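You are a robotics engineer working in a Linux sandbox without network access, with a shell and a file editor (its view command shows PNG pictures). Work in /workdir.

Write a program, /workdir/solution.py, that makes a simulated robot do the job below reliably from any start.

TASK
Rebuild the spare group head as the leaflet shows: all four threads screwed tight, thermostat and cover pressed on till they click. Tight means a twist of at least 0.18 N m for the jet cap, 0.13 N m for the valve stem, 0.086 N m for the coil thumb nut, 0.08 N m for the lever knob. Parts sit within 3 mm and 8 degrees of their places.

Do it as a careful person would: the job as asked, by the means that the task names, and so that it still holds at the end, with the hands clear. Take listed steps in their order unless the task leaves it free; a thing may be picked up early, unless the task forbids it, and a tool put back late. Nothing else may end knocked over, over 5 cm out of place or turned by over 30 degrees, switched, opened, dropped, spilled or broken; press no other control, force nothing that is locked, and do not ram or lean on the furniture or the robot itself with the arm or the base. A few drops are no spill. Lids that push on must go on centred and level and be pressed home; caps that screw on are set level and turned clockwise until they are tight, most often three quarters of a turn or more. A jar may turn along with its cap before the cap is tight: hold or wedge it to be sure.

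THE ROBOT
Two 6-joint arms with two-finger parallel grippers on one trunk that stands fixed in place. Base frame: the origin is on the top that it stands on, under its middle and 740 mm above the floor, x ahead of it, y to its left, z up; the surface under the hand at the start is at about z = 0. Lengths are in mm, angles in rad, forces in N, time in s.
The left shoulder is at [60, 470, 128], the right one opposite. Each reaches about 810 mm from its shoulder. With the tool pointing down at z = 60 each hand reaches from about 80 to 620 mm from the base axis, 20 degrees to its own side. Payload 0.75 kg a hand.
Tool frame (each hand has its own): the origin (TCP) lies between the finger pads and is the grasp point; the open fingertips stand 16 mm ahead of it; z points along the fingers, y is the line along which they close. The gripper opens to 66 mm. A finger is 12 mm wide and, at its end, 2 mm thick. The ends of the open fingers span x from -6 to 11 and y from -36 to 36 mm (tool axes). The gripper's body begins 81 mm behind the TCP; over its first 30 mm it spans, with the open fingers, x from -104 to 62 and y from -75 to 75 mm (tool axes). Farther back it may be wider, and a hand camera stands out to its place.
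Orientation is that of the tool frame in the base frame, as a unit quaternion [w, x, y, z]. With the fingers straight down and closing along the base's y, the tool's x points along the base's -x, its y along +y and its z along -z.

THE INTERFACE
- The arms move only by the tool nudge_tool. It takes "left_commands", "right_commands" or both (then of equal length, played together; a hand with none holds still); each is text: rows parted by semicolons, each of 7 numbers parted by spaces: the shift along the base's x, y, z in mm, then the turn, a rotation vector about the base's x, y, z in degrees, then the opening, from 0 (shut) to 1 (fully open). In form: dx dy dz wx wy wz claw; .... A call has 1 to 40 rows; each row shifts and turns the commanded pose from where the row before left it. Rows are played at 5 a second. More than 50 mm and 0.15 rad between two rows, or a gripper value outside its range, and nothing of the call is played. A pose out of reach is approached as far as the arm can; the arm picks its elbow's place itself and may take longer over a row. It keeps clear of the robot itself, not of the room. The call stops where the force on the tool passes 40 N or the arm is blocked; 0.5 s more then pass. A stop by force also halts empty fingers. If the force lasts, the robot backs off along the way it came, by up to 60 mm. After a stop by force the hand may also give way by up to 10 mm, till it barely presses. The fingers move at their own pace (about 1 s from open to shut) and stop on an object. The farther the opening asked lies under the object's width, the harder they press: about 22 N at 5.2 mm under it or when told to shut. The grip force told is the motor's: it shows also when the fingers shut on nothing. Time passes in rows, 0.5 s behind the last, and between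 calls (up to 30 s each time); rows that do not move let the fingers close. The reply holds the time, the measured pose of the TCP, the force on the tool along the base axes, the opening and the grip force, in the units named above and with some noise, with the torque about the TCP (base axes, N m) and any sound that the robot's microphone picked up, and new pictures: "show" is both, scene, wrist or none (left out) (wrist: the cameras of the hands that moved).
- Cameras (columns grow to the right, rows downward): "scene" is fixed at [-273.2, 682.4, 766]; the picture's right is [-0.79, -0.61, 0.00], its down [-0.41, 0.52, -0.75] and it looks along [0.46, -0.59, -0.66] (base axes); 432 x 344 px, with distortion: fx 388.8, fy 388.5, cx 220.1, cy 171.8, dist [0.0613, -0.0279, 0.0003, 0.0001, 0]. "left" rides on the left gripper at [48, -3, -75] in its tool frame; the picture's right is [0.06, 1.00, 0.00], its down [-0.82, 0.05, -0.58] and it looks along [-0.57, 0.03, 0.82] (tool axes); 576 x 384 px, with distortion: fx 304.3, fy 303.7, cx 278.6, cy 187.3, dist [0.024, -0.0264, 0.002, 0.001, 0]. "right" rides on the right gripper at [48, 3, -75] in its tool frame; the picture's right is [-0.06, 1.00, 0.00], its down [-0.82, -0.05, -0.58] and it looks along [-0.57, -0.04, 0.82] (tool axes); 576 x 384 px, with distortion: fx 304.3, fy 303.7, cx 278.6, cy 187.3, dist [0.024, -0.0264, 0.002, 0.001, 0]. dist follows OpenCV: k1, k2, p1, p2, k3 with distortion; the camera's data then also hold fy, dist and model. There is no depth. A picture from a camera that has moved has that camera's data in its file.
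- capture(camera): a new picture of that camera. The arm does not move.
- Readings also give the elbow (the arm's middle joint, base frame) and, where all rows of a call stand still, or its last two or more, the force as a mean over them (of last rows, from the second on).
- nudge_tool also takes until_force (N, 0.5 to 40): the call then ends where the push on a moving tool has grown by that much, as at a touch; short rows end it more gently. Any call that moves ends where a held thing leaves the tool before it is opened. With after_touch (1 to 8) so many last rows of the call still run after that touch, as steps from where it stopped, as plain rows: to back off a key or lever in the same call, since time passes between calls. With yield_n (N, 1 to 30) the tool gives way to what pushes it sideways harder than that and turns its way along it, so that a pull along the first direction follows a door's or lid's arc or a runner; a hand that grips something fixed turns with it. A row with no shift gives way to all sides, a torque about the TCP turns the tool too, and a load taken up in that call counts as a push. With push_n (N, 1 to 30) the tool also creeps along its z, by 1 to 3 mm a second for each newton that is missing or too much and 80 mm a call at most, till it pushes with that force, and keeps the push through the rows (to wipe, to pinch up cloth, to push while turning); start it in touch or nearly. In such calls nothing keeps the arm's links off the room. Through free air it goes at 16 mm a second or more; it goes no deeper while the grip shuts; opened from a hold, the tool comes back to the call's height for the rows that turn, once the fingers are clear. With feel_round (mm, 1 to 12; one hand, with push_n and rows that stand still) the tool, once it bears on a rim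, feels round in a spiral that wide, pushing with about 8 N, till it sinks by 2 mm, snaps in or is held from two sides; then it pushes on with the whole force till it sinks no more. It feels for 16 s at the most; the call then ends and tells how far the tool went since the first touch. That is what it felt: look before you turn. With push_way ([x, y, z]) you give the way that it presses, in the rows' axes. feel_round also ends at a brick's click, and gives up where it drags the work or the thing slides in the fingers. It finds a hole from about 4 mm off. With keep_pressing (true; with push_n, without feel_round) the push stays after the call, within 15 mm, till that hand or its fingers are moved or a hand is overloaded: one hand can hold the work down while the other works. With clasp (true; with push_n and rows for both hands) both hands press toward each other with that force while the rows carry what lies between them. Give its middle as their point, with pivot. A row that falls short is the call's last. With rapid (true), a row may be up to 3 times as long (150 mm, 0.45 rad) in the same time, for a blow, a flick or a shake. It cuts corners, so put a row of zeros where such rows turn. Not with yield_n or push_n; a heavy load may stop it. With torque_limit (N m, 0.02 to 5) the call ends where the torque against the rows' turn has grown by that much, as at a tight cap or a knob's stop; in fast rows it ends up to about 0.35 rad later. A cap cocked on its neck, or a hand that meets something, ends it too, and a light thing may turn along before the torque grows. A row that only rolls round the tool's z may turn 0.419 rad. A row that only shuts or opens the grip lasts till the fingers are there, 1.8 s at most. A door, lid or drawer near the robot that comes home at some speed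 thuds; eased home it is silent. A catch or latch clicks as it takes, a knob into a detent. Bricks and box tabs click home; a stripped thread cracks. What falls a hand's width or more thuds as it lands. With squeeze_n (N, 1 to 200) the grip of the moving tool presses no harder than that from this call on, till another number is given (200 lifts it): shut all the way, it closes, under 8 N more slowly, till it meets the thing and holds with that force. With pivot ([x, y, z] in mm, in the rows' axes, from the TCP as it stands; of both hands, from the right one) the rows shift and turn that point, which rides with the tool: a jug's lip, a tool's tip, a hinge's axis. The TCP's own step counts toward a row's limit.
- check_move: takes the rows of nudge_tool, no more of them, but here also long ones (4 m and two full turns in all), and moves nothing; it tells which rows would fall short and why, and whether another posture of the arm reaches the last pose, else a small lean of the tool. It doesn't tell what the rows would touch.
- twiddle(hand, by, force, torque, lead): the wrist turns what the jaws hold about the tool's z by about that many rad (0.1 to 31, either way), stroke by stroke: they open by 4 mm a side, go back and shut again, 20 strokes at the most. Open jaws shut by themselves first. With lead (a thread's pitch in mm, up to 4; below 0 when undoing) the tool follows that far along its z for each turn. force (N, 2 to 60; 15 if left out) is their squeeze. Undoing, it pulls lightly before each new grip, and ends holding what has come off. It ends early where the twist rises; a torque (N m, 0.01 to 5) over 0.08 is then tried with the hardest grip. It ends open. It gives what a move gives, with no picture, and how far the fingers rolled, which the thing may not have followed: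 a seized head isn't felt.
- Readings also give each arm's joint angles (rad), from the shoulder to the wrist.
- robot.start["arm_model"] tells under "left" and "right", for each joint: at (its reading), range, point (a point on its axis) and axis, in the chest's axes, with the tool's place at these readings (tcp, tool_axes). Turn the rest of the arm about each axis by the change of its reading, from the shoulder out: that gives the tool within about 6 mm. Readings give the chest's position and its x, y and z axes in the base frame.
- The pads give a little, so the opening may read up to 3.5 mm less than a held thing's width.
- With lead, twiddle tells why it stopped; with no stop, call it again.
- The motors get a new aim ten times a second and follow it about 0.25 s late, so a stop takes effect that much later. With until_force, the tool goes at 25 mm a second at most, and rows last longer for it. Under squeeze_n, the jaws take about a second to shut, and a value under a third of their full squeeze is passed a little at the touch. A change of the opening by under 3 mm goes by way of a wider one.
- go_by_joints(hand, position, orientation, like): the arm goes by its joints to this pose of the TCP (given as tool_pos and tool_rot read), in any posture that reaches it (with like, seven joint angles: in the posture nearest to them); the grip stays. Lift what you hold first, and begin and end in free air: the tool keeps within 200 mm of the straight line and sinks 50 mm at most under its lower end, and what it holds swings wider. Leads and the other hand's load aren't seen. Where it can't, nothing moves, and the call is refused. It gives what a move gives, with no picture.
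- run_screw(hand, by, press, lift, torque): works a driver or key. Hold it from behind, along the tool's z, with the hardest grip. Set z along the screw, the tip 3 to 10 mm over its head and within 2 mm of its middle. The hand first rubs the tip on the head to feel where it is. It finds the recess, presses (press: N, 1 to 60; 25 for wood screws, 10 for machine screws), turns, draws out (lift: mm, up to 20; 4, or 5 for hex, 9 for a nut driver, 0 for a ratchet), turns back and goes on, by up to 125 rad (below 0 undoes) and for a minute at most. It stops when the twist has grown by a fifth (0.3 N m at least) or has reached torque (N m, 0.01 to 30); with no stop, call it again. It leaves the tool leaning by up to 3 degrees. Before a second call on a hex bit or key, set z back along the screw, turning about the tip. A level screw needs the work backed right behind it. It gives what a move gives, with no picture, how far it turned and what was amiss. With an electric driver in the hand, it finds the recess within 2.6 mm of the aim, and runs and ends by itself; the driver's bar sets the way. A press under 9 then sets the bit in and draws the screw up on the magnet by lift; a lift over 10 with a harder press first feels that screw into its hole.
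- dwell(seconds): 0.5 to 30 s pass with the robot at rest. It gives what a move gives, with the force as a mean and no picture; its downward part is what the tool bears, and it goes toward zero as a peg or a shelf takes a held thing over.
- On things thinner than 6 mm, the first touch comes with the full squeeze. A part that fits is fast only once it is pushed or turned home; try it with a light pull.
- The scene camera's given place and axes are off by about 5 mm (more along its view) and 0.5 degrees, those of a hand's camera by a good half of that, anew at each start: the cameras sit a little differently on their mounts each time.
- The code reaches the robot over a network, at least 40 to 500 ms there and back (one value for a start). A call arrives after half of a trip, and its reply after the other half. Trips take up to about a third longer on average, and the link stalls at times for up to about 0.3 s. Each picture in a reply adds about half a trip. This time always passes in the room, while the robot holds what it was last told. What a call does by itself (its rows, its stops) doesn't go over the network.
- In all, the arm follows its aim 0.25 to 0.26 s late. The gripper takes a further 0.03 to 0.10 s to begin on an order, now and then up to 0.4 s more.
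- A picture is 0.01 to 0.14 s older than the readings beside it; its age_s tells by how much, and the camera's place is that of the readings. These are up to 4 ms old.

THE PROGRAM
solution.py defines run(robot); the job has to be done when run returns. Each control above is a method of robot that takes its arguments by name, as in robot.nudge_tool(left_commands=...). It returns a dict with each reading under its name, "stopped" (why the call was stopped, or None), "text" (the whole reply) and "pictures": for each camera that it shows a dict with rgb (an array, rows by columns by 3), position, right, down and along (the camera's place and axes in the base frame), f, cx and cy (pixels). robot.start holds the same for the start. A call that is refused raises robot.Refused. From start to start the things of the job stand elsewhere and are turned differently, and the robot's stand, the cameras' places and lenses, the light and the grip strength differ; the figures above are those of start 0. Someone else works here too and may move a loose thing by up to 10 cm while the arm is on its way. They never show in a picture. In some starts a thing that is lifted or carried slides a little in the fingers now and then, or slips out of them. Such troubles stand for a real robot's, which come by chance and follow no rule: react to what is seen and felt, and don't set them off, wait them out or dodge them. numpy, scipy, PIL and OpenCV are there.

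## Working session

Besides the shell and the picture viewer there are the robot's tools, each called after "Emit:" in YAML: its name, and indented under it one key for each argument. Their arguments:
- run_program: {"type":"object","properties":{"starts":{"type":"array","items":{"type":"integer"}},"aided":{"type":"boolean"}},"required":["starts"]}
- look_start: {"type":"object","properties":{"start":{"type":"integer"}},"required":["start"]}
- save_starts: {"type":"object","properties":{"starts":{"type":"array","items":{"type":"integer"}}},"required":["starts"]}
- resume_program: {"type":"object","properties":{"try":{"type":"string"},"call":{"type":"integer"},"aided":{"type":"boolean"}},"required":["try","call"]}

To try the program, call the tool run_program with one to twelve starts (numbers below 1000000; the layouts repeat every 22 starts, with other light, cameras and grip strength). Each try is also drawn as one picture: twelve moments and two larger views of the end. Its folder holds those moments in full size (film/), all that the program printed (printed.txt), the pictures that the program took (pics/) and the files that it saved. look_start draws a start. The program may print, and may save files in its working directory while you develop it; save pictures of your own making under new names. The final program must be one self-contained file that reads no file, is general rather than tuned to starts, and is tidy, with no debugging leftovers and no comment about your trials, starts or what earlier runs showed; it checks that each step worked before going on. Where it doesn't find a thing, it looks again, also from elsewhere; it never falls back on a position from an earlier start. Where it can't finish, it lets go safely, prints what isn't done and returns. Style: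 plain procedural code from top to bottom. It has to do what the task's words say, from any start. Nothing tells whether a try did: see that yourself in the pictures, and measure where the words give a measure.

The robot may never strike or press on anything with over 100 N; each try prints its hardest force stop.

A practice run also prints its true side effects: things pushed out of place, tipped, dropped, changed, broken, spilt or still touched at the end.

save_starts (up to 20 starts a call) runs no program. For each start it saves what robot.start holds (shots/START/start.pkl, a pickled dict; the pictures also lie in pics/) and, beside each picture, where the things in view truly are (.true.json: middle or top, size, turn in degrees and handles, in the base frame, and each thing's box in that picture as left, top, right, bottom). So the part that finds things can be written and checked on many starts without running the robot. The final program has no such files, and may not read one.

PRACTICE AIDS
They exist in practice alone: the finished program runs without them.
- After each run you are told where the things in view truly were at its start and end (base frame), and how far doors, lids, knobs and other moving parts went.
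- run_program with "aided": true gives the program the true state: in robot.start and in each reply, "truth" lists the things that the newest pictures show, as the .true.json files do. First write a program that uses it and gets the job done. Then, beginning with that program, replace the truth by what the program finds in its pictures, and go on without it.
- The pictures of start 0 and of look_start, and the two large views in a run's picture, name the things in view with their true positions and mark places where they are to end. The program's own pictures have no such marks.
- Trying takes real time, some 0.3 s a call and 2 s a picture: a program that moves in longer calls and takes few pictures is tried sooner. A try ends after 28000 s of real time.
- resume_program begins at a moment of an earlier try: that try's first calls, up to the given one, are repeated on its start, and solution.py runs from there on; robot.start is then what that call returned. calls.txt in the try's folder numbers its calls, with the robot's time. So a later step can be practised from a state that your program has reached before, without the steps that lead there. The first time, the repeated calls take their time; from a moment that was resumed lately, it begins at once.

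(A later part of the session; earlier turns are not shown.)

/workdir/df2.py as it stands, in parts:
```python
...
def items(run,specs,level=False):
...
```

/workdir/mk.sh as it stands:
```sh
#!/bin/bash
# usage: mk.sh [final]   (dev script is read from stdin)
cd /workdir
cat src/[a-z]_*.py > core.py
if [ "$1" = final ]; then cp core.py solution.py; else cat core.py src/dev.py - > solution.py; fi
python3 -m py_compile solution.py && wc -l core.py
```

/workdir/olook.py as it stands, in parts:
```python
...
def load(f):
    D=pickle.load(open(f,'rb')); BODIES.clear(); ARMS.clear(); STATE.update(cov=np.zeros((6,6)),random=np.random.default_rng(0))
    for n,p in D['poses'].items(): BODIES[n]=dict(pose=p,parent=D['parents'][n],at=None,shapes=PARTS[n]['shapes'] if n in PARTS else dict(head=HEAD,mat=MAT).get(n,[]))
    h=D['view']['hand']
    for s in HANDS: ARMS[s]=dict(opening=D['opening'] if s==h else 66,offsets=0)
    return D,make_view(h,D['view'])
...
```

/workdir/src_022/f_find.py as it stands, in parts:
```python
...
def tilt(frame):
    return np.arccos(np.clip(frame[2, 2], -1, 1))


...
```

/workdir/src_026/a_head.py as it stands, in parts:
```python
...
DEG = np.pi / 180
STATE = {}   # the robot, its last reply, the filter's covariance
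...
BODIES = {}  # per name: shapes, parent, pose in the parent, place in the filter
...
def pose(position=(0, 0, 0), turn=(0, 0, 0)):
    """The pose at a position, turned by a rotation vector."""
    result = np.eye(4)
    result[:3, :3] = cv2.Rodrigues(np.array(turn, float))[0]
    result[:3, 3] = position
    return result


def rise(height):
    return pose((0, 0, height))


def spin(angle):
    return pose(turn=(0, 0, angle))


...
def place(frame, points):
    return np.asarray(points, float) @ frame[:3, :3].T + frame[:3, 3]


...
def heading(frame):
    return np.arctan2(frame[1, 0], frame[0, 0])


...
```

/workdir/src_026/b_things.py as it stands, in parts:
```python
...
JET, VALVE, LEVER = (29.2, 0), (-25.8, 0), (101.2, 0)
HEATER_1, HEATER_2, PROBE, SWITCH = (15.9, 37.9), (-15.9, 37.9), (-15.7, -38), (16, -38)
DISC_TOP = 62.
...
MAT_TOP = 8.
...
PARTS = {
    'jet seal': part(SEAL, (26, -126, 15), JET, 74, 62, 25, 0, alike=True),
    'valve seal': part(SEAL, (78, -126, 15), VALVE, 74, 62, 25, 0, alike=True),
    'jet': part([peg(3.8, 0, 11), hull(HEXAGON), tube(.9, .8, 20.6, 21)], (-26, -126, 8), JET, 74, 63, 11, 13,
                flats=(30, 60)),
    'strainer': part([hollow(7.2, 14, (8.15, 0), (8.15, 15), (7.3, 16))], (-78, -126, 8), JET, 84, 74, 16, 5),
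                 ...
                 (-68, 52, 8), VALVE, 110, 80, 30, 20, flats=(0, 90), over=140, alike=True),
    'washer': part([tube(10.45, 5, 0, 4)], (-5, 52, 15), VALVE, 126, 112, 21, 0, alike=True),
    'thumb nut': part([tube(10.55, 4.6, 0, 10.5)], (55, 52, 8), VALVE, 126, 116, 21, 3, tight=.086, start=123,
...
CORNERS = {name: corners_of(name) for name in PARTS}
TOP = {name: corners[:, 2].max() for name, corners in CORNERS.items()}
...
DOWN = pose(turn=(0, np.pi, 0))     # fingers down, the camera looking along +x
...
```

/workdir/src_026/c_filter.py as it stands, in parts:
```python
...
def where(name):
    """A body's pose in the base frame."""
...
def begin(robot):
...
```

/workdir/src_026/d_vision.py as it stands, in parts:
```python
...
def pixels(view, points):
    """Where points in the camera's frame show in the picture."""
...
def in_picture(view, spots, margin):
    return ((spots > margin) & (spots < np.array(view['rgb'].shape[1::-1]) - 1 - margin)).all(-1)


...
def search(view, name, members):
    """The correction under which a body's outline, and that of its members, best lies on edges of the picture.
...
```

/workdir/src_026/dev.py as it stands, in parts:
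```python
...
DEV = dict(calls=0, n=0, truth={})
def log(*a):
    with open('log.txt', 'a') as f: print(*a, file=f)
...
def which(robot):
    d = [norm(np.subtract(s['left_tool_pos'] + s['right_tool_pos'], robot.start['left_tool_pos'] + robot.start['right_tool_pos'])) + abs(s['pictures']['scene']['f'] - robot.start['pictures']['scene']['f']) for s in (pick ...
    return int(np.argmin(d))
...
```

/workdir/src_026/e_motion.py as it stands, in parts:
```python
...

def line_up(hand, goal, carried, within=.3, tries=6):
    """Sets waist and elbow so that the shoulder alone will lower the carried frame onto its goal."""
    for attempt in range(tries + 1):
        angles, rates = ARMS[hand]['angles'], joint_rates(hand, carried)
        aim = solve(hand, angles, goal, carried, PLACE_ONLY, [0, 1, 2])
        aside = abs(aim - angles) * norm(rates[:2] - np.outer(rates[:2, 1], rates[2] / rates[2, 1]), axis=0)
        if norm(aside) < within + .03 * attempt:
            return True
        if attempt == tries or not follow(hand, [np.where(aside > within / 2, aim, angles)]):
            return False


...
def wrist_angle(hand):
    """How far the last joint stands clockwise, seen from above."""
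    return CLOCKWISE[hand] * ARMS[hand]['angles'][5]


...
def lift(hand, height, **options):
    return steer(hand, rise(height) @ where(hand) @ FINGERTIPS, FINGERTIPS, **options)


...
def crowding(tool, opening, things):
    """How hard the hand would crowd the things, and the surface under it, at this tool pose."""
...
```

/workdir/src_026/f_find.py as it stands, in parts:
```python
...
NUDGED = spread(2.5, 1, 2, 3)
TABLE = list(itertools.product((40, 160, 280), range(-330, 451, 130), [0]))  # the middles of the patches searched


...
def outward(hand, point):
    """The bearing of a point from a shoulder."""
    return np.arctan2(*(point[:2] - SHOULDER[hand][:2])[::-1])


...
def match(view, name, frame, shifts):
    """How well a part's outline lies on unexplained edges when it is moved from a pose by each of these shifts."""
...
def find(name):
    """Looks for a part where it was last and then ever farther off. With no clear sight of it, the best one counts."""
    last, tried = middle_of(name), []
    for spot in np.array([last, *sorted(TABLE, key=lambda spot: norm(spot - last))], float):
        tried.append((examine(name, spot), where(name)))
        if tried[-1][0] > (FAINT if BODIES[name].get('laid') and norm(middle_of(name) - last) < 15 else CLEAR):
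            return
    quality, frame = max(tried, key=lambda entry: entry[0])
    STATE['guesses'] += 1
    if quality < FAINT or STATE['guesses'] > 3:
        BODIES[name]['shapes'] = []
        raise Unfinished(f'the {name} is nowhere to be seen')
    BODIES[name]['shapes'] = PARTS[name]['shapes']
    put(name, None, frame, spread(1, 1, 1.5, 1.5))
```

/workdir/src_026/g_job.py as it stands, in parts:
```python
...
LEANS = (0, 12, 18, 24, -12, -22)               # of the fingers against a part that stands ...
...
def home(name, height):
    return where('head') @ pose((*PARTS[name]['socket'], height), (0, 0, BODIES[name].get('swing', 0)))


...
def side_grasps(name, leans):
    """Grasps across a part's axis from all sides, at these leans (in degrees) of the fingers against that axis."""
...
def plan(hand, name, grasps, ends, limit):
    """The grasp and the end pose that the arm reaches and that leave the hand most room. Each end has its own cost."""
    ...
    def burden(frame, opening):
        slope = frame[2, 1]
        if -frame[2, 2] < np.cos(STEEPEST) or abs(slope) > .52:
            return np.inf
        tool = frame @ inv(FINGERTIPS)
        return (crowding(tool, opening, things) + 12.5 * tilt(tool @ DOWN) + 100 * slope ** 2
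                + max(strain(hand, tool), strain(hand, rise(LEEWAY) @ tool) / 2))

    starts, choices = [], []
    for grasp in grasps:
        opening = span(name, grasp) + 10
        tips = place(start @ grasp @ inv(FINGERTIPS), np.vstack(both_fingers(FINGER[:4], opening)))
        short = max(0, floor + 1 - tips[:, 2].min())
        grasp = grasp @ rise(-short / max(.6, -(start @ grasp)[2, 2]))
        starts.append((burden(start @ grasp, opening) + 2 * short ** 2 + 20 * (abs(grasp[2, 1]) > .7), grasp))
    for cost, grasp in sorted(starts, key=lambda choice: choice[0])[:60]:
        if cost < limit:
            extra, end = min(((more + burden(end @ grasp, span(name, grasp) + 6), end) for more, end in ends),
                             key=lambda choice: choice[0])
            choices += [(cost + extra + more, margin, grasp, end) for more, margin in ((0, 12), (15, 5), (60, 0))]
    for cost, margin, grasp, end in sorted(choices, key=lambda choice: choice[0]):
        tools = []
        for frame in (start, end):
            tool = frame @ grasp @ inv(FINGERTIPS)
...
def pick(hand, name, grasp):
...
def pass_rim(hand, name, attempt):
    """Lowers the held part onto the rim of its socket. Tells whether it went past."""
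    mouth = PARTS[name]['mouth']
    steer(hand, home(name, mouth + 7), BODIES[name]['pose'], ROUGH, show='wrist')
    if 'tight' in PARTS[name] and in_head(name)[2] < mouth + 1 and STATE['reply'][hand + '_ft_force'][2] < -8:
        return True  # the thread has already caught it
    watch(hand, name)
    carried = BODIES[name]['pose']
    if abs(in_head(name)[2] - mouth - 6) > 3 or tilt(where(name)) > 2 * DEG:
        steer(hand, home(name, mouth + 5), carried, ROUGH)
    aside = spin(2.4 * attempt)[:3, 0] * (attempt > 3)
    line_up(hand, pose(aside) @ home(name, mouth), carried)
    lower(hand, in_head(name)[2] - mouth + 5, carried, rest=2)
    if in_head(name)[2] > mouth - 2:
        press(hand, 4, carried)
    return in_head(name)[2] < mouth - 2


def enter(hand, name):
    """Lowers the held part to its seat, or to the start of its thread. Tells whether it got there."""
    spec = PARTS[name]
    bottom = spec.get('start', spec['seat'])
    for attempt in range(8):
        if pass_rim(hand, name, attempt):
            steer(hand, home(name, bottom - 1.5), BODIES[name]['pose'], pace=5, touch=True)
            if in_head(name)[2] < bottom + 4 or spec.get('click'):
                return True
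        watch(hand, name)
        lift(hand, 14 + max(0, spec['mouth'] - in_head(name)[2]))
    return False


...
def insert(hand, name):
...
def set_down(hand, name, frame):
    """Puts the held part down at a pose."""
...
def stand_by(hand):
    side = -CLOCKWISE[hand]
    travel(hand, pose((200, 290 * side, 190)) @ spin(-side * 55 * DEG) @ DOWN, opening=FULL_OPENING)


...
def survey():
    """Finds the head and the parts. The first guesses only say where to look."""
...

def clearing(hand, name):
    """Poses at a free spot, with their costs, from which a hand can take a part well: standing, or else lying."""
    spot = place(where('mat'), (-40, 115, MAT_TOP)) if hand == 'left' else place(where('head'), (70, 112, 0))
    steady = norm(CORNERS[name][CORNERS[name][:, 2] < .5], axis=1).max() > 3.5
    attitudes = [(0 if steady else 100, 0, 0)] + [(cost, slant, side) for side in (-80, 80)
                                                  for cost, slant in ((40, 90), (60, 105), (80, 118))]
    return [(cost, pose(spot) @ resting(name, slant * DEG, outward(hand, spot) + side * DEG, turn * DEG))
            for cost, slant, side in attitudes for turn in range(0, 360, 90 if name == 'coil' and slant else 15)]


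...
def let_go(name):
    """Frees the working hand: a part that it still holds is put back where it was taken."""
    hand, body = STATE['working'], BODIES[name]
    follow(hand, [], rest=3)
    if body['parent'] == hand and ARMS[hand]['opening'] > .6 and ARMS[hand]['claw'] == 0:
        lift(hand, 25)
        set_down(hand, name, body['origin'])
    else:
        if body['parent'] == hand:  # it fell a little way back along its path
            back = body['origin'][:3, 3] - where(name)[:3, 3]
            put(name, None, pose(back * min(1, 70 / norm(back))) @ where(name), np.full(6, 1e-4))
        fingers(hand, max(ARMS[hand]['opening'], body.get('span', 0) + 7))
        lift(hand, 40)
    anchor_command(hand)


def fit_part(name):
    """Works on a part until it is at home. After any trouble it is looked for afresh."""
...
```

```bash
cd /workdir; cat > /tmp/top.py <<'E'
import sys; sys.path.insert(0,'/workdir')
from olook import *
# top-down mosaic of the table from logged looks
X,Y=np.meshgrid(np.arange(750,-150,-2.),np.arange(950,-950,-2.),indexing='ij'); P=np.stack([X,Y,0*X],-1)
acc=np.zeros(X.shape+(3,)); best=np.zeros(X.shape)
fs=sorted(glob.glob('runs/026_start73/look*.pkl')); 
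for f in fs[:3]+fs[-75:]:
    D=pickle.load(open(f,'rb')); v=D['view']; cam=D['poses'][v['hand']+' camera']; C=place(inv(cam),P); s=pixels(v,C)
    ok=in_picture(v,s,2)&(C[...,2]>50)&(s[...,1]<215)&((C[...,0]**2+C[...,1]**2)<1.4*C[...,2]**2)
    w=ok*cam[2,3]/norm(C,axis=2)**2; im=cv2.remap(v['rgb'],s.astype(np.float32),None,cv2.INTER_LINEAR); m=w>best; acc[m]=im[m]; best[m]=w[m]
im=acc.astype(np.uint8).copy()
for x in range(0,701,100): cv2.putText(im,str(x),(0,int((750-x)/2)),0,.4,(255,255,0))
for y in range(-900,901,100): cv2.putText(im,str(y),(int((950-y)/2),445),0,.35,(255,255,0))
cv2.imwrite('v/a.png',cv2.resize(im[...,::-1],None,fx=1.5,fy=1.5))
E
OPENBLAS_NUM_THREADS=1 python3 /tmp/top.py
```

```text
(no output)
```

View /workdir/v/a.png

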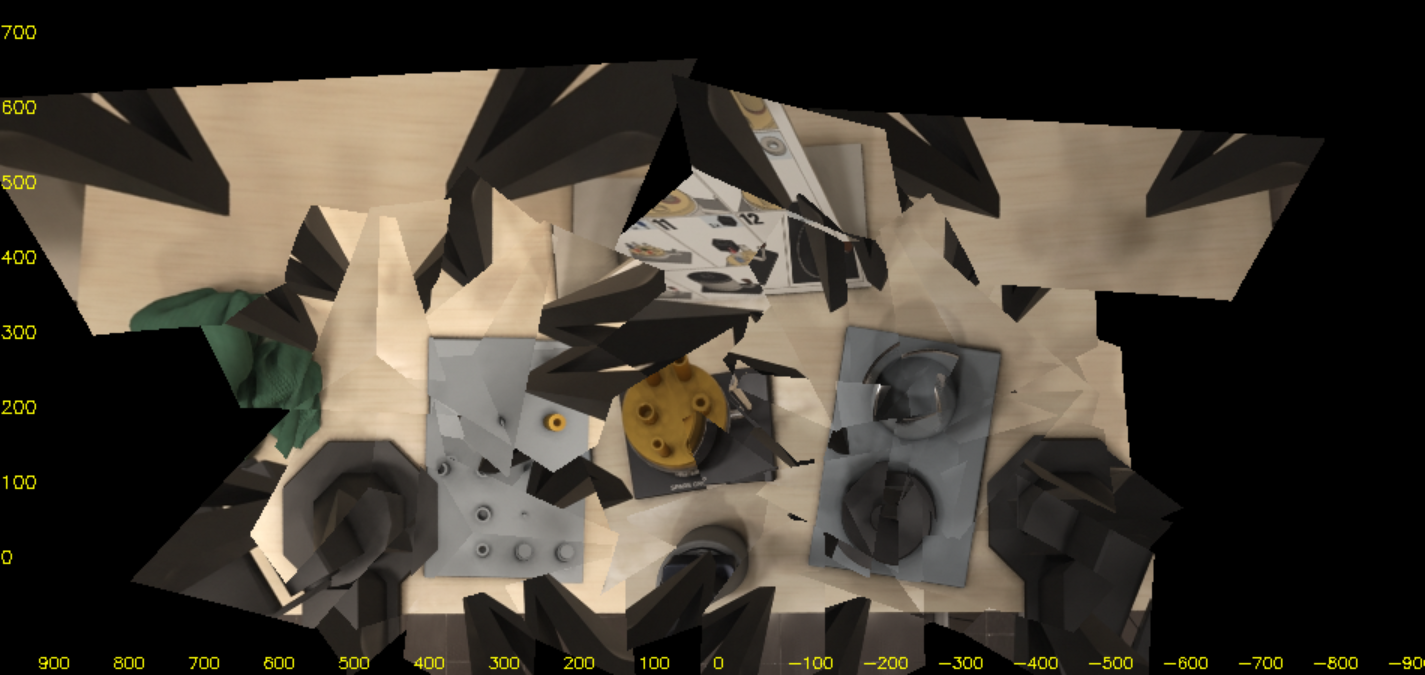

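```bash
cd /workdir; python3 - <<'E'
def sub(p,a,b):
    s=open(p).read(); assert s.count(a)==1,(p,a,s.count(a)); open(p,'w').write(s.replace(a,b))
sub('src/b_things.py','(-15.7, -38), (16, -38)','(-15.7, -38), (17, -37.15)')
sub('src/b_things.py',"""(who places and who turns it).\"\"\"""","""(who places and who turns it), crosswise (best held with the fingers closing toward the shoulder).\"\"\"""")
sub('src/b_things.py',"VALVE, 126, 112, 21, 0, alike=True),","VALVE, 126, 112, 21, 0, alike=True, crosswise=True),")
sub('src/e_motion.py',"within=.3, tries=6):","within=.3, tries=10):")
sub('src/e_motion.py',"within + .03 * attempt:","within + .06 * attempt:")
sub('src/f_find.py',"""TABLE = list(itertools.product((40, 160, 280), range(-330, 451, 130), [0]))  # the middles of the patches searched
""","""# The middles of the patches of the table that can be searched.
TABLE = np.array([(x, y, 0) for x in (40, 160, 280, 400) for y in range(-590, 581, 130) if x < 400 or abs(y) > 300])
""")
sub('src/f_find.py',"""    for spot in np.array([last, *sorted(TABLE, key=lambda spot: norm(spot - last))], float):
""","""    distance = norm(TABLE - last, axis=1)
    for spot in np.r_[[last], TABLE[distance.argsort()[:24]]]:
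""")
sub('src/g_job.py',"""        return (crowding(tool, opening, things) + 12.5 * tilt(tool @ DOWN) + 100 * slope ** 2
""","""        askew = ('crosswise' in PARTS[name]) * np.cos(heading(tool) - outward(hand, tool[:3, 3])) ** 2
        return (crowding(tool, opening, things) + 12.5 * tilt(tool @ DOWN) + 100 * slope ** 2 + 20 * askew
""")
sub('src/g_job.py',"""        starts.append((burden(start @ grasp, opening) + 2 * short ** 2 + 20 * (abs(grasp[2, 1]) > .7), grasp))
""","""        poor = 2 * short ** 2 + 100 * max(0, short - TOP[name] / 2) ** 2 + 20 * (abs(grasp[2, 1]) > .7)
        starts.append((burden(start @ grasp, opening) + poor, grasp))
""")
sub('src/g_job.py',"""    line_up(hand, pose(aside) @ home(name, mouth), carried)
    lower""","""    if not line_up(hand, pose(aside) @ home(name, mouth), carried):
        return False
    lower""")
sub('src/g_job.py',"""    bottom = spec.get('start', spec['seat'])
    for attempt in range(8):
""","""    bottom, taken = spec.get('start', spec['seat']), BODIES[name]['pose']
    for attempt in range(8):
        if tilt(inv(taken) @ BODIES[name]['pose']) > 25 * DEG:  # it has swung round in the fingers
            break
""")
sub('src/g_job.py',"""def clearing(hand, name):
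    \"\"\"Poses at a free spot, with their costs, from which a hand can take a part well: standing, or else lying.\"\"\"
    spot = place(where('mat'), (-40, 115, MAT_TOP)) if hand == 'left' else place(where('head'), (70, 112, 0))
    steady = norm(CORNERS[name][CORNERS[name][:, 2] < .5], axis=1).max() > 3.5
    attitudes = [(0 if steady else 100, 0, 0)] + [(cost, slant, side) for side in (-80, 80)
                                                  for cost, slant in ((40, 90), (60, 105), (80, 118))]
""","""def free_spot(hand):
    return place(where('mat'), (-40, 115, MAT_TOP)) if hand == 'left' else place(where('head'), (70, 112, 0))


def clearing(hand, name):
    \"\"\"Poses at a free spot, with their costs, from which a hand can take a part well: standing, or else lying.
    A ring would roll if it lay on its side, and a part that was laid down once already gains little by it.\"\"\"
    spot, steady = free_spot(hand), norm(CORNERS[name][CORNERS[name][:, 2] < .5], axis=1).max() > 3.5
    useless = 300 * (TOP[name] < 10) + 150 * bool(BODIES[name].get('laid'))
    attitudes = [(0 if steady else 100, 0, 0)] + [(cost + useless, slant, side) for side in (-80, 80)
                                                  for cost, slant in ((40, 90), (60, 105), (80, 118))]
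""")
sub('src/g_job.py',"""a part that it still holds is put back where it was taken.\"\"\"""","""a part that it still holds is put back where it was taken, a ring flat on a free spot.\"\"\"""")
sub('src/g_job.py',"""        set_down(hand, name, body['origin'])
""","""        flat = pose(free_spot(hand)) @ spin(heading(body['origin'])) @ rise(0)
        set_down(hand, name, flat if TOP[name] < 10 else body['origin'])
""")
E
grep -n "origin" src/g_job.py
```

```text
144:    BODIES[name].update(origin=where(name), found=anchor == name, laid=[])
394:        flat = pose(free_spot(hand)) @ spin(heading(body['origin'])) @ rise(0)
395:        set_down(hand, name, flat if TOP[name] < 10 else body['origin'])
398:            back = body['origin'][:3, 3] - where(name)[:3, 3]
```

```bash
cd /workdir; python3 - <<'E'
p='src/g_job.py'; s=open(p).read()
s=s.replace("flat = pose(free_spot(hand)) @ spin(heading(body['origin'])) @ rise(0)","flat = pose(free_spot(hand)) @ spin(heading(where(name)))")
open(p,'w').write(s)
E
./mk.sh <<'E'
def script(robot):
    k = int(os.getcwd().split('start')[-1]) if 'start' in os.getcwd() else 0
    begin(robot); survey()
    for name in ('valve stem', 'coil'):
        DEV['part'] = name
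        try: fit_part(name)
        except Unfinished:
            if 'start' in os.getcwd(): raise
    name = DEV['part'] = 'washer'; hand = 'left'
    for trial in range(8):
        PARTS[name].pop('crosswise', 0)
        if (trial + k) % 2: PARTS[name]['crosswise'] = True
        try:
            if name in STATE['strayed']: find(name); STATE['strayed'].remove(name)
            BODIES[name]['swing'] = 0
            homes = [(8 * (s > 0), home(name, 112) @ spin(s * DEG)) for s in range(0, 360, 30)]
            grasp, end = plan(hand, name, side_grasps(name, LEANS), homes, 2000)
            BODIES[name]['swing'] = heading(inv(where('head')) @ end)
            log('## TRIAL', trial, 'crosswise' in PARTS[name])
            pick(hand, name, grasp); log('## q6 %.0f' % (wrist_angle(hand) / DEG)); insert(hand, name); log('## IN q6 %.0f' % (wrist_angle(hand) / DEG))
            lift(hand, 25)
            let_go(name)
        except Trouble:
            STATE['strayed'].add(name); let_go(name)
    stand_by(STATE['working'])
E
OPENBLAS_NUM_THREADS=1 python3 fake.py; grep "^##\|grasp\|END\|Error" /tmp/fk/log.txt | head -30
```

```text
1754 core.py
Still running in the background as job /tmp/bash_jobs.1000/48a2f7b52d6f (pid 10021).
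```

```bash
kill -- -$(cat /tmp/bash_jobs.1000/48a2f7b52d6f/pid); cd /workdir; grep "^##\|grasp\|END\|Error\|^==" /tmp/fk/log.txt | head -40 | cut -c1-150
```

```text
== bring valve stem  call 3  t 2
  grasp turn 60 lean 0 checks 1 swing 0
== pick left valve stem  call 3  t 2
== insert left valve stem  call 8  t 8
== release left valve stem  call 14  t 15
== screw left valve stem  call 17  t 17
## Unfinished: the valve stem binds on its thread  call 41 t34
== bring coil  call 41  t 34
  grasp turn 0 lean 0 checks 1 swing 0
== pick left coil  call 41  t 34
## Trouble: the fingers did not get round the coil  call 57 t48
== let_go coil  call 57  t 48
== find coil  call 61  t 50
```

```bash
cd /workdir; sed -i 's/^G\["locate"\]=.*/G["locate"]=lambda *a,**k: True; G["find"]=lambda *a,**k: None/' fake.py; OPENBLAS_NUM_THREADS=1 timeout 200 python3 fake.py; grep "^##\|grasp\|END\|Error" /tmp/fk/log.txt | head -40 | cut -c1-120
```

```text
coil: the fingers did not get round the coil
  grasp turn 60 lean 0 checks 1 swing 0
## Unfinished: the valve stem binds on its thread  call 44 t36
  grasp turn 0 lean 0 checks 1 swing 0
## Trouble: the fingers did not get round the coil  call 60 t49
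  grasp turn 0 lean 0 checks 1 swing 0
  grasp turn 30 lean 0 checks 1 swing 0
## TRIAL 0 False
## q6 3
## IN q6 -17
  grasp turn -45 lean 0 checks 1 swing 0
## TRIAL 1 True
## q6 95
## Trouble: the coil is no longer in its place  call 116 t100
  grasp turn 0 lean 0 checks 1 swing 0
## TRIAL 2 False
## q6 49
## Trouble: the coil is no longer in its place  call 132 t117
  grasp turn -45 lean 0 checks 1 swing 0
## TRIAL 3 True
## q6 93
## Trouble: the coil is no longer in its place  call 148 t134
  grasp turn 0 lean 0 checks 1 swing 0
## TRIAL 4 False
## q6 50
## Trouble: the coil is no longer in its place  call 163 t151
  grasp turn -15 lean 0 checks 1 swing -60
## TRIAL 5 True
## q6 64
## Trouble: the coil is no longer in its place  call 179 t167
  grasp turn 60 lean 0 checks 1 swing 0
## TRIAL 6 False
## q6 49
## Trouble: the coil is no longer in its place  call 196 t186
  grasp turn -45 lean 0 checks 1 swing 0
## TRIAL 7 True
## q6 93
## Trouble: the coil is no longer in its place  call 215 t206
END calls 226 clock 218.19999999999615 cpu 32.121011102
```

Emit:
run_program:
  starts: [88,89,90,91,92,93,94,95,96,97]
  aided: true

```text
start 88: the program ran to its end; ended at 761 s after 365 calls; force stops 0; side effects: none; picture: runs/027_start88/film.png
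truly, at the start (base frame, mm): spare group head middle [143.0, 5.0, 50.0], turned -90.0 degrees; mesh strainer middle [12.0, 343.0, 16.0], turned -90.0 degrees; heater cartridge middle [124.0, 343.0, 27.0], turned -90.0 degrees; heater cartridge middle [124.0, 291.0, 27.0], turned -90.0 degrees; temperature probe middle [124.0, 239.0, 28.0], turned -90.0 degrees; solenoid coil middle [190.0, 333.0, 24.0], turned -90.0 degrees; thick washer middle [190.0, 270.0, 17.0], turned -90.0 degrees; chrome jacket middle [220.0, -245.0, 48.0], turned -90.0 degrees; jet cap middle [68.0, 343.0, 23.0], turned -90.0 degrees; valve stem middle [68.0, 187.0, 38.0], turned -90.0 degrees; safety thermostat middle [124.0, 187.0, 18.0], turned -90.0 degrees; coil thumb nut middle [190.0, 210.0, 14.0], turned -90.0 degrees; group cover middle [62.0, -231.0, 25.0], turned -90.0 degrees; lever knob middle [260.0, 210.0, 27.0], turned -90.0 degrees; green t-shirt middle [253.0, 633.0, 44.0]; group head fittings board middle [140.0, -245.0, 4.0], turned -90.0 degrees
truly, at the end (base frame, mm): spare group head middle [143.0, 5.0, 50.0], turned -90.0 degrees; red seal middle [11.0, 187.0, 17.0], turned -90.0 degrees; mesh strainer middle [11.0, 343.0, 16.0], turned -90.0 degrees; valve plunger middle [67.0, 291.0, 25.0], turned -90.0 degrees; valve spring middle [67.0, 239.0, 15.0], turned -90.0 degrees; heater cartridge middle [123.0, 343.0, 27.0], turned -90.0 degrees; heater cartridge middle [123.0, 291.0, 27.0], turned -90.0 degrees; temperature probe middle [123.0, 239.0, 28.0], turned -90.0 degrees; solenoid coil middle [144.0, 50.0, 96.0], turned -90.0 degrees; thick washer middle [252.0, 305.0, 10.0], turned -90.0 degrees; chrome jacket middle [220.0, -245.0, 48.0], turned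 -90.0 degrees; jet cap middle [67.0, 343.0, 23.0], turned -90.0 degrees; valve stem middle [143.0, 49.0, 96.0], turned -108.0 degrees; safety thermostat middle [123.0, 187.0, 18.0], turned -90.0 degrees; coil thumb nut middle [189.0, 210.0, 14.0], turned -90.0 degrees; group cover middle [62.0, -231.0, 25.0], turned -90.0 degrees

start 89: the program ran to its end; ended at 662 s after 360 calls; force stops 0; side effects: none; picture: runs/027_start89/film.png
truly, at the start (base frame, mm): spare group head middle [147.0, 15.0, 50.0], turned -81.0 degrees; red seal middle [12.0, 239.0, 17.0], turned -90.0 degrees; red seal middle [12.0, 187.0, 17.0], turned -90.0 degrees; brass jet middle [12.0, 291.0, 19.0], turned -90.0 degrees; mesh strainer middle [12.0, 343.0, 16.0], turned -90.0 degrees; valve plunger middle [68.0, 291.0, 25.0], turned -90.0 degrees; valve spring middle [68.0, 239.0, 15.0], turned -90.0 degrees; heater cartridge middle [124.0, 343.0, 27.0], turned -90.0 degrees; heater cartridge middle [124.0, 291.0, 27.0], turned -90.0 degrees; temperature probe middle [124.0, 239.0, 28.0], turned -90.0 degrees; solenoid coil middle [190.0, 333.0, 24.0], turned -90.0 degrees; thick washer middle [190.0, 270.0, 17.0], turned -90.0 degrees; chrome jacket middle [215.0, -245.0, 48.0], turned -94.0 degrees; jet cap middle [68.0, 343.0, 23.0], turned -90.0 degrees; valve stem middle [68.0, 187.0, 38.0], turned -90.0 degrees; safety thermostat middle [124.0, 187.0, 18.0], turned -90.0 degrees
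truly, at the end (base frame, mm): spare group head middle [147.0, 15.0, 50.0], turned -81.0 degrees; red seal middle [13.0, 238.0, 17.0], turned -90.0 degrees; red seal middle [13.0, 186.0, 17.0], turned -90.0 degrees; brass jet middle [13.0, 290.0, 19.0], turned -90.0 degrees; mesh strainer middle [14.0, 342.0, 16.0], turned -90.0 degrees; valve plunger middle [69.0, 290.0, 25.0], turned -90.0 degrees; heater cartridge middle [126.0, 342.0, 27.0], turned -90.0 degrees; heater cartridge middle [125.0, 290.0, 27.0], turned -90.0 degrees; temperature probe middle [125.0, 238.0, 28.0], turned -90.0 degrees; solenoid coil middle [141.0, 59.0, 96.0], turned -81.0 degrees; thick washer middle [252.0, 302.0, 10.0], turned -96.0 degrees; chrome jacket middle [215.0, -245.0, 48.0], turned -94.0 degrees; jet cap middle [70.0, 342.0, 23.0], turned -90.0 degrees; valve stem middle [140.0, 59.0, 96.0], turned -95.0 degrees; safety thermostat middle [125.0, 186.0, 18.0], turned -90.0 degrees; coil thumb nut middle [191.0, 208.0, 14.0], turned -90.0 degrees

start 90: the program ran to its end; ended at 665 s after 362 calls; force stops 0; side effects: none; picture: runs/027_start90/film.png
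truly, at the start (base frame, mm): spare group head middle [175.0, 12.0, 50.0], turned -85.0 degrees; red seal middle [12.0, 239.0, 17.0], turned -90.0 degrees; red seal middle [12.0, 187.0, 17.0], turned -90.0 degrees; brass jet middle [12.0, 291.0, 19.0], turned -90.0 degrees; mesh strainer middle [12.0, 343.0, 16.0], turned -90.0 degrees; valve plunger middle [68.0, 291.0, 25.0], turned -90.0 degrees; valve spring middle [68.0, 239.0, 15.0], turned -90.0 degrees; heater cartridge middle [124.0, 343.0, 27.0], turned -90.0 degrees; heater cartridge middle [124.0, 291.0, 27.0], turned -90.0 degrees; temperature probe middle [124.0, 239.0, 28.0], turned -90.0 degrees; solenoid coil middle [190.0, 333.0, 24.0], turned -90.0 degrees; thick washer middle [190.0, 270.0, 17.0], turned -90.0 degrees; chrome jacket middle [217.0, -240.0, 48.0], turned -91.0 degrees; jet cap middle [68.0, 343.0, 23.0], turned -90.0 degrees; valve stem middle [68.0, 187.0, 38.0], turned -90.0 degrees; safety thermostat middle [124.0, 187.0, 18.0], turned -90.0 degrees
truly, at the end (base frame, mm): spare group head middle [175.0, 12.0, 50.0], turned -85.0 degrees; red seal middle [11.0, 239.0, 17.0], turned -90.0 degrees; red seal middle [11.0, 187.0, 17.0], turned -90.0 degrees; brass jet middle [11.0, 291.0, 19.0], turned -90.0 degrees; mesh strainer middle [11.0, 343.0, 16.0], turned -90.0 degrees; valve plunger middle [67.0, 291.0, 25.0], turned -90.0 degrees; valve spring middle [67.0, 239.0, 15.0], turned -90.0 degrees; heater cartridge middle [123.0, 343.0, 27.0], turned -90.0 degrees; heater cartridge middle [123.0, 291.0, 27.0], turned -90.0 degrees; temperature probe middle [123.0, 239.0, 28.0], turned -90.0 degrees; solenoid coil middle [171.0, 57.0, 96.0], turned -85.0 degrees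; thick washer middle [254.0, 304.0, 10.0], turned -88.0 degrees; chrome jacket middle [217.0, -240.0, 48.0], turned -91.0 degrees; jet cap middle [67.0, 343.0, 23.0], turned -90.0 degrees; valve stem middle [171.0, 56.0, 96.0], turned -84.0 degrees; safety thermostat middle [123.0, 187.0, 18.0], turned -90.0 degrees

start 91: the program ran to its end; ended at 845 s after 416 calls; force stops 0; side effects: none; picture: runs/027_start91/film.png
truly, at the start (base frame, mm): spare group head middle [155.0, 22.0, 50.0], turned -88.0 degrees; red seal middle [12.0, 239.0, 17.0], turned -90.0 degrees; red seal middle [12.0, 187.0, 17.0], turned -90.0 degrees; brass jet middle [12.0, 291.0, 19.0], turned -90.0 degrees; mesh strainer middle [12.0, 343.0, 16.0], turned -90.0 degrees; valve plunger middle [68.0, 291.0, 25.0], turned -90.0 degrees; valve spring middle [68.0, 239.0, 15.0], turned -90.0 degrees; heater cartridge middle [124.0, 343.0, 27.0], turned -90.0 degrees; heater cartridge middle [124.0, 291.0, 27.0], turned -90.0 degrees; temperature probe middle [124.0, 239.0, 28.0], turned -90.0 degrees; solenoid coil middle [190.0, 333.0, 24.0], turned -90.0 degrees; thick washer middle [190.0, 270.0, 17.0], turned -90.0 degrees; chrome jacket middle [220.0, -245.0, 48.0], turned -90.0 degrees; jet cap middle [68.0, 343.0, 23.0], turned -90.0 degrees; valve stem middle [68.0, 187.0, 38.0], turned -90.0 degrees; safety thermostat middle [124.0, 187.0, 18.0], turned -90.0 degrees
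truly, at the end (base frame, mm): spare group head middle [155.0, 22.0, 50.0], turned -88.0 degrees; red seal middle [11.0, 239.0, 17.0], turned -90.0 degrees; red seal middle [12.0, 187.0, 17.0], turned -90.0 degrees; brass jet middle [11.0, 291.0, 19.0], turned -90.0 degrees; mesh strainer middle [11.0, 343.0, 16.0], turned -90.0 degrees; valve plunger middle [67.0, 292.0, 25.0], turned -90.0 degrees; valve spring middle [67.0, 240.0, 15.0], turned -90.0 degrees; heater cartridge middle [123.0, 344.0, 27.0], turned -90.0 degrees; heater cartridge middle [123.0, 292.0, 27.0], turned -90.0 degrees; temperature probe middle [123.0, 240.0, 28.0], turned -90.0 degrees; solenoid coil middle [153.0, 65.0, 96.0], turned -88.0 degrees; thick washer middle [251.0, 304.0, 10.0], turned 94.0 degrees; chrome jacket middle [220.0, -245.0, 48.0], turned -90.0 degrees; jet cap middle [67.0, 344.0, 23.0], turned -90.0 degrees; valve stem middle [153.0, 66.0, 96.0], turned -103.0 degrees; safety thermostat middle [124.0, 188.0, 18.0], turned -90.0 degrees
valve stem: it slipped out of the fingers

start 92: the program ran to its end; ended at 645 s after 328 calls; force stops 0; side effects: none; picture: runs/027_start92/film.png
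truly, at the start (base frame, mm): spare group head middle [160.0, -15.0, 50.0], turned -88.0 degrees; red seal middle [12.0, 239.0, 17.0], turned -90.0 degrees; red seal middle [12.0, 187.0, 17.0], turned -90.0 degrees; brass jet middle [12.0, 291.0, 19.0], turned -90.0 degrees; mesh strainer middle [12.0, 343.0, 16.0], turned -90.0 degrees; valve plunger middle [68.0, 291.0, 25.0], turned -90.0 degrees; valve spring middle [68.0, 239.0, 15.0], turned -90.0 degrees; heater cartridge middle [124.0, 343.0, 27.0], turned -90.0 degrees; heater cartridge middle [124.0, 291.0, 27.0], turned -90.0 degrees; temperature probe middle [124.0, 239.0, 28.0], turned -90.0 degrees; solenoid coil middle [190.0, 333.0, 24.0], turned -90.0 degrees; thick washer middle [190.0, 270.0, 17.0], turned -90.0 degrees; chrome jacket middle [224.0, -247.0, 48.0], turned -91.0 degrees; jet cap middle [68.0, 343.0, 23.0], turned -90.0 degrees; valve stem middle [68.0, 187.0, 38.0], turned -90.0 degrees; safety thermostat middle [124.0, 187.0, 18.0], turned -90.0 degrees
truly, at the end (base frame, mm): spare group head middle [160.0, -15.0, 50.0], turned -88.0 degrees; red seal middle [11.0, 239.0, 17.0], turned -90.0 degrees; red seal middle [11.0, 187.0, 17.0], turned -90.0 degrees; brass jet middle [11.0, 291.0, 19.0], turned -90.0 degrees; mesh strainer middle [11.0, 343.0, 16.0], turned -90.0 degrees; valve plunger middle [67.0, 291.0, 25.0], turned -90.0 degrees; valve spring middle [67.0, 239.0, 15.0], turned -90.0 degrees; heater cartridge middle [123.0, 343.0, 27.0], turned -90.0 degrees; heater cartridge middle [123.0, 291.0, 27.0], turned -90.0 degrees; temperature probe middle [123.0, 239.0, 28.0], turned -90.0 degrees; solenoid coil middle [158.0, 29.0, 96.0], turned -88.0 degrees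; thick washer middle [254.0, 304.0, 10.0], turned -89.0 degrees; chrome jacket middle [224.0, -247.0, 48.0], turned -91.0 degrees; jet cap middle [67.0, 343.0, 23.0], turned -90.0 degrees; valve stem middle [158.0, 29.0, 96.0], turned -103.0 degrees; safety thermostat middle [123.0, 187.0, 18.0], turned -90.0 degrees

start 93: the program ran to its end; ended at 706 s after 352 calls; force stops 0; side effects: none; picture: runs/027_start93/film.png
truly, at the start (base frame, mm): spare group head middle [167.0, -7.0, 50.0], turned -101.0 degrees; red seal middle [9.0, 246.0, 17.0], turned -91.0 degrees; red seal middle [8.0, 194.0, 17.0], turned -91.0 degrees; mesh strainer middle [11.0, 350.0, 16.0], turned -91.0 degrees; valve plunger middle [66.0, 296.0, 25.0], turned -91.0 degrees; heater cartridge middle [123.0, 347.0, 27.0], turned -91.0 degrees; heater cartridge middle [122.0, 295.0, 27.0], turned -91.0 degrees; temperature probe middle [121.0, 243.0, 28.0], turned -91.0 degrees; solenoid coil middle [189.0, 336.0, 24.0], turned -91.0 degrees; thick washer middle [188.0, 273.0, 17.0], turned -91.0 degrees; chrome jacket middle [233.0, -248.0, 48.0], turned -90.0 degrees; jet cap middle [67.0, 348.0, 23.0], turned -91.0 degrees; valve stem middle [64.0, 192.0, 38.0], turned -91.0 degrees; safety thermostat middle [120.0, 191.0, 18.0], turned -91.0 degrees; coil thumb nut middle [186.0, 213.0, 14.0], turned -91.0 degrees; group cover middle [75.0, -236.0, 25.0], turned -90.0 degrees
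truly, at the end (base frame, mm): spare group head middle [167.0, -7.0, 50.0], turned -101.0 degrees; red seal middle [12.0, 246.0, 17.0], turned -91.0 degrees; red seal middle [11.0, 194.0, 17.0], turned -91.0 degrees; mesh strainer middle [14.0, 350.0, 16.0], turned -91.0 degrees; valve plunger middle [69.0, 297.0, 25.0], turned -91.0 degrees; heater cartridge middle [126.0, 347.0, 27.0], turned -91.0 degrees; heater cartridge middle [125.0, 296.0, 27.0], turned -91.0 degrees; temperature probe middle [124.0, 244.0, 28.0], turned -91.0 degrees; solenoid coil middle [176.0, 36.0, 96.0], turned -101.0 degrees; thick washer middle [256.0, 306.0, 10.0], turned -145.0 degrees; chrome jacket middle [233.0, -248.0, 48.0], turned -90.0 degrees; jet cap middle [70.0, 349.0, 23.0], turned -91.0 degrees; valve stem middle [176.0, 36.0, 96.0], turned -101.0 degrees; safety thermostat middle [123.0, 192.0, 18.0], turned -91.0 degrees; coil thumb nut middle [189.0, 213.0, 14.0], turned -91.0 degrees; group cover middle [75.0, -236.0, 25.0], turned -90.0 degrees
valve stem: it slipped out of the fingers

start 94: the program ran to its end; ended at 747 s after 331 calls; force stops 0; side effects: none; picture: runs/027_start94/film.png
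truly, at the start (base frame, mm): spare group head middle [137.0, 42.0, 50.0], turned -94.0 degrees; red seal middle [12.0, 239.0, 17.0], turned -90.0 degrees; red seal middle [12.0, 187.0, 17.0], turned -90.0 degrees; brass jet middle [12.0, 291.0, 19.0], turned -90.0 degrees; mesh strainer middle [12.0, 343.0, 16.0], turned -90.0 degrees; valve plunger middle [68.0, 291.0, 25.0], turned -90.0 degrees; valve spring middle [68.0, 239.0, 15.0], turned -90.0 degrees; heater cartridge middle [124.0, 343.0, 27.0], turned -90.0 degrees; heater cartridge middle [124.0, 291.0, 27.0], turned -90.0 degrees; temperature probe middle [124.0, 239.0, 28.0], turned -90.0 degrees; solenoid coil middle [190.0, 333.0, 24.0], turned -90.0 degrees; thick washer middle [190.0, 270.0, 17.0], turned -90.0 degrees; chrome jacket middle [209.0, -246.0, 48.0], turned -90.0 degrees; jet cap middle [68.0, 343.0, 23.0], turned -90.0 degrees; valve stem middle [68.0, 187.0, 38.0], turned -90.0 degrees; safety thermostat middle [124.0, 187.0, 18.0], turned -90.0 degrees
truly, at the end (base frame, mm): spare group head middle [137.0, 42.0, 50.0], turned -94.0 degrees; red seal middle [11.0, 239.0, 17.0], turned -90.0 degrees; red seal middle [12.0, 187.0, 17.0], turned -90.0 degrees; brass jet middle [11.0, 291.0, 19.0], turned -90.0 degrees; mesh strainer middle [11.0, 343.0, 16.0], turned -90.0 degrees; valve plunger middle [67.0, 292.0, 25.0], turned -90.0 degrees; valve spring middle [68.0, 240.0, 15.0], turned -90.0 degrees; heater cartridge middle [123.0, 344.0, 27.0], turned -90.0 degrees; heater cartridge middle [123.0, 292.0, 27.0], turned -90.0 degrees; temperature probe middle [123.0, 240.0, 28.0], turned -90.0 degrees; solenoid coil middle [140.0, 86.0, 96.0], turned -94.0 degrees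; thick washer middle [255.0, 304.0, 10.0], turned -95.0 degrees; chrome jacket middle [209.0, -246.0, 48.0], turned -90.0 degrees; jet cap middle [67.0, 344.0, 23.0], turned -90.0 degrees; valve stem middle [140.0, 86.0, 96.0], turned -110.0 degrees; safety thermostat middle [124.0, 188.0, 18.0], turned -90.0 degrees

start 95: the program ran to its end; ended at 605 s after 344 calls; force stops 0; side effects: none; picture: runs/027_start95/film.png
truly, at the start (base frame, mm): spare group head middle [173.0, 14.0, 50.0], turned -85.0 degrees; red seal middle [12.0, 239.0, 17.0], turned -90.0 degrees; red seal middle [12.0, 187.0, 17.0], turned -90.0 degrees; brass jet middle [12.0, 291.0, 19.0], turned -90.0 degrees; mesh strainer middle [12.0, 343.0, 16.0], turned -90.0 degrees; valve plunger middle [68.0, 291.0, 25.0], turned -90.0 degrees; valve spring middle [68.0, 239.0, 15.0], turned -90.0 degrees; heater cartridge middle [124.0, 343.0, 27.0], turned -90.0 degrees; heater cartridge middle [124.0, 291.0, 27.0], turned -90.0 degrees; temperature probe middle [124.0, 239.0, 28.0], turned -90.0 degrees; solenoid coil middle [190.0, 333.0, 24.0], turned -90.0 degrees; thick washer middle [190.0, 270.0, 17.0], turned -90.0 degrees; chrome jacket middle [215.0, -270.0, 48.0], turned -99.0 degrees; jet cap middle [68.0, 343.0, 23.0], turned -90.0 degrees; valve stem middle [68.0, 187.0, 38.0], turned -90.0 degrees; safety thermostat middle [124.0, 187.0, 18.0], turned -90.0 degrees
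truly, at the end (base frame, mm): spare group head middle [173.0, 14.0, 50.0], turned -85.0 degrees; red seal middle [18.0, 238.0, 17.0], turned -91.0 degrees; red seal middle [16.0, 186.0, 17.0], turned -91.0 degrees; brass jet middle [19.0, 290.0, 19.0], turned -91.0 degrees; mesh strainer middle [20.0, 342.0, 16.0], turned -91.0 degrees; valve plunger middle [75.0, 288.0, 25.0], turned -91.0 degrees; valve spring middle [73.0, 236.0, 15.0], turned -91.0 degrees; heater cartridge middle [132.0, 339.0, 27.0], turned -91.0 degrees; heater cartridge middle [131.0, 287.0, 27.0], turned -91.0 degrees; temperature probe middle [129.0, 235.0, 28.0], turned -92.0 degrees; solenoid coil middle [169.0, 58.0, 96.0], turned -85.0 degrees; thick washer middle [255.0, 304.0, 10.0], turned -101.0 degrees; chrome jacket middle [215.0, -270.0, 48.0], turned -99.0 degrees; jet cap middle [76.0, 340.0, 23.0], turned -91.0 degrees; valve stem middle [169.0, 58.0, 96.0], turned -86.0 degrees; safety thermostat middle [128.0, 183.0, 18.0], turned -91.0 degrees

start 96: the program ran to its end; ended at 927 s after 392 calls; force stops 0; side effects: none; picture: runs/027_start96/film.png
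truly, at the start (base frame, mm): spare group head middle [169.0, -17.0, 50.0], turned -92.0 degrees; red seal middle [12.0, 239.0, 17.0], turned -90.0 degrees; red seal middle [12.0, 187.0, 17.0], turned -90.0 degrees; brass jet middle [12.0, 291.0, 19.0], turned -90.0 degrees; mesh strainer middle [12.0, 343.0, 16.0], turned -90.0 degrees; valve plunger middle [68.0, 291.0, 25.0], turned -90.0 degrees; valve spring middle [68.0, 239.0, 15.0], turned -90.0 degrees; heater cartridge middle [124.0, 343.0, 27.0], turned -90.0 degrees; heater cartridge middle [124.0, 291.0, 27.0], turned -90.0 degrees; temperature probe middle [124.0, 239.0, 28.0], turned -90.0 degrees; solenoid coil middle [190.0, 333.0, 24.0], turned -90.0 degrees; thick washer middle [190.0, 270.0, 17.0], turned -90.0 degrees; chrome jacket middle [223.0, -241.0, 48.0], turned -89.0 degrees; jet cap middle [68.0, 343.0, 23.0], turned -90.0 degrees; valve stem middle [68.0, 187.0, 38.0], turned -90.0 degrees; safety thermostat middle [124.0, 187.0, 18.0], turned -90.0 degrees
truly, at the end (base frame, mm): spare group head middle [169.0, -17.0, 50.0], turned -92.0 degrees; red seal middle [12.0, 239.0, 17.0], turned -90.0 degrees; red seal middle [13.0, 187.0, 17.0], turned -90.0 degrees; brass jet middle [12.0, 291.0, 19.0], turned -90.0 degrees; mesh strainer middle [12.0, 343.0, 16.0], turned -90.0 degrees; valve plunger middle [68.0, 291.0, 25.0], turned -90.0 degrees; valve spring middle [68.0, 240.0, 15.0], turned -90.0 degrees; heater cartridge middle [124.0, 344.0, 27.0], turned -90.0 degrees; heater cartridge middle [124.0, 292.0, 27.0], turned -90.0 degrees; temperature probe middle [124.0, 240.0, 28.0], turned -90.0 degrees; solenoid coil middle [171.0, 27.0, 96.0], turned -92.0 degrees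; thick washer middle [255.0, 302.0, 10.0], turned -92.0 degrees; chrome jacket middle [223.0, -241.0, 48.0], turned -89.0 degrees; jet cap middle [68.0, 343.0, 23.0], turned -90.0 degrees; valve stem middle [171.0, 27.0, 96.0], turned -108.0 degrees; safety thermostat middle [125.0, 188.0, 18.0], turned -90.0 degrees

start 97: the program ran to its end; ended at 723 s after 418 calls; force stops 0; side effects: none; picture: runs/027_start97/film.png
truly, at the start (base frame, mm): spare group head middle [170.0, 7.0, 50.0], turned -63.0 degrees; red seal middle [12.0, 239.0, 17.0], turned -90.0 degrees; red seal middle [12.0, 187.0, 17.0], turned -90.0 degrees; brass jet middle [12.0, 291.0, 19.0], turned -90.0 degrees; mesh strainer middle [12.0, 343.0, 16.0], turned -90.0 degrees; valve plunger middle [68.0, 291.0, 25.0], turned -90.0 degrees; valve spring middle [68.0, 239.0, 15.0], turned -90.0 degrees; heater cartridge middle [124.0, 343.0, 27.0], turned -90.0 degrees; heater cartridge middle [124.0, 291.0, 27.0], turned -90.0 degrees; temperature probe middle [124.0, 239.0, 28.0], turned -90.0 degrees; solenoid coil middle [190.0, 333.0, 24.0], turned -90.0 degrees; thick washer middle [190.0, 270.0, 17.0], turned -90.0 degrees; chrome jacket middle [225.0, -265.0, 48.0], turned -95.0 degrees; jet cap middle [68.0, 343.0, 23.0], turned -90.0 degrees; valve stem middle [68.0, 187.0, 38.0], turned -90.0 degrees; safety thermostat middle [124.0, 187.0, 18.0], turned -90.0 degrees
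truly, at the end (base frame, mm): spare group head middle [170.0, 7.0, 50.0], turned -63.0 degrees; red seal middle [16.0, 238.0, 17.0], turned -91.0 degrees; red seal middle [15.0, 186.0, 17.0], turned -91.0 degrees; brass jet middle [17.0, 290.0, 19.0], turned -91.0 degrees; mesh strainer middle [17.0, 342.0, 16.0], turned -91.0 degrees; valve plunger middle [73.0, 289.0, 25.0], turned -91.0 degrees; valve spring middle [72.0, 237.0, 15.0], turned -91.0 degrees; heater cartridge middle [129.0, 340.0, 27.0], turned -91.0 degrees; heater cartridge middle [129.0, 288.0, 27.0], turned -91.0 degrees; temperature probe middle [128.0, 236.0, 28.0], turned -91.0 degrees; solenoid coil middle [150.0, 46.0, 96.0], turned -63.0 degrees; thick washer middle [250.0, 304.0, 10.0], turned -64.0 degrees; chrome jacket middle [225.0, -265.0, 48.0], turned -95.0 degrees; jet cap middle [73.0, 341.0, 23.0], turned -91.0 degrees; valve stem middle [150.0, 46.0, 96.0], turned -78.0 degrees; safety thermostat middle [127.0, 184.0, 18.0], turned -91.0 degrees
```

```bash
cd /workdir; cat > wexp.py <<'E'
import glob,re,numpy as np
R={True:[],False:[]}
for d in sorted(glob.glob('runs/027*')):
    cur=None
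    for l in open(d+'/log.txt'):
        m=re.match(r'## TRIAL (\d) (\w+)',l)
        if m: cur=dict(lo=0,pr=0,lu=0,tilt=0,res='?',d=d[-2:]+'.'+m.group(1)); R[m.group(2)=='True'].append(cur)
        if not cur or cur['res']!='?': continue
        cur['lo']+=' LO ' in l; cur['pr']+=' PR ' in l; cur['lu']+=bool(re.search('LU.*False',l))
        m=re.search(r'truth thick washer.*tilt (\d+)',l)
        if m: t=int(m.group(1)); cur['tilt']=max(cur['tilt'],min(t,180-t))
        if l.startswith('## IN'): cur['res']='ok'; cur['q']=l.split()[-1]
        if l.startswith('## Trouble'): cur['res']=l[12:].split('  call')[0]
for k,v in R.items():
    print(k,len(v),'LO',''.join(sorted(str(c['lo']) for c in v)),'PR',''.join(sorted(str(c['pr']) for c in v)),'LUfalse',sum(c['lu'] for c in v),'maxtilt',sorted(c['tilt'] for c in v)[-8:]); print('  q6',[c.get('q') for c in v][:12]); print('  ',[(c['d'],c['res']) for c in v if c['res']!='ok'])
E
python3 wexp.py; grep -h "^## Trou\|^## Unf" runs/027*/log.txt | cut -c1-80
```

```text
True 40 LO 0011111111111111111111111112222222222333 PR 0000000000000000000000111111111111222223 LUfalse 1 maxtilt [2, 3, 3, 3, 3, 4, 4, 6]
  q6 [None, '88', '57', '57', '58', '59', '58', '59', '72', '70', '55', '57']
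   [('88.1', 'the fingers missed the washer'), ('94.1', 'the fingers missed the washer')]
False 40 LO 0000111111111111111111111222222222334557 PR 0000000000000000000001111111122222333446 LUfalse 0 maxtilt [4, 5, 5, 6, 8, 8, 8, 16]
  q6 ['34', None, '12', '13', '14', '13', '14', '14', '-5', '25', '25', None]
   [('88.2', 'it slipped out of the fingers'), ('90.6', 'it slipped out of the fingers'), ('93.5', 'it slipped out of the fingers'), ('94.2', 'the fingers missed the washer'), ('96.2', 'it slipped out of the fingers')]
## Trouble: the fingers missed the washer  call 157 t303
## Trouble: it slipped out of the fingers  call 174 t403
## Trouble: it slipped out of the fingers  call 282 t507
## Trouble: it slipped out of the fingers  call 17 t52
## Trouble: it slipped out of the fingers  call 348 t708
## Trouble: it slipped out of the fingers  call 17 t52
## Trouble: it slipped out of the fingers  call 255 t532
## Trouble: the fingers missed the washer  call 138 t283
## Trouble: the fingers missed the washer  call 153 t383
## Trouble: it slipped out of the fingers  call 178 t382
```

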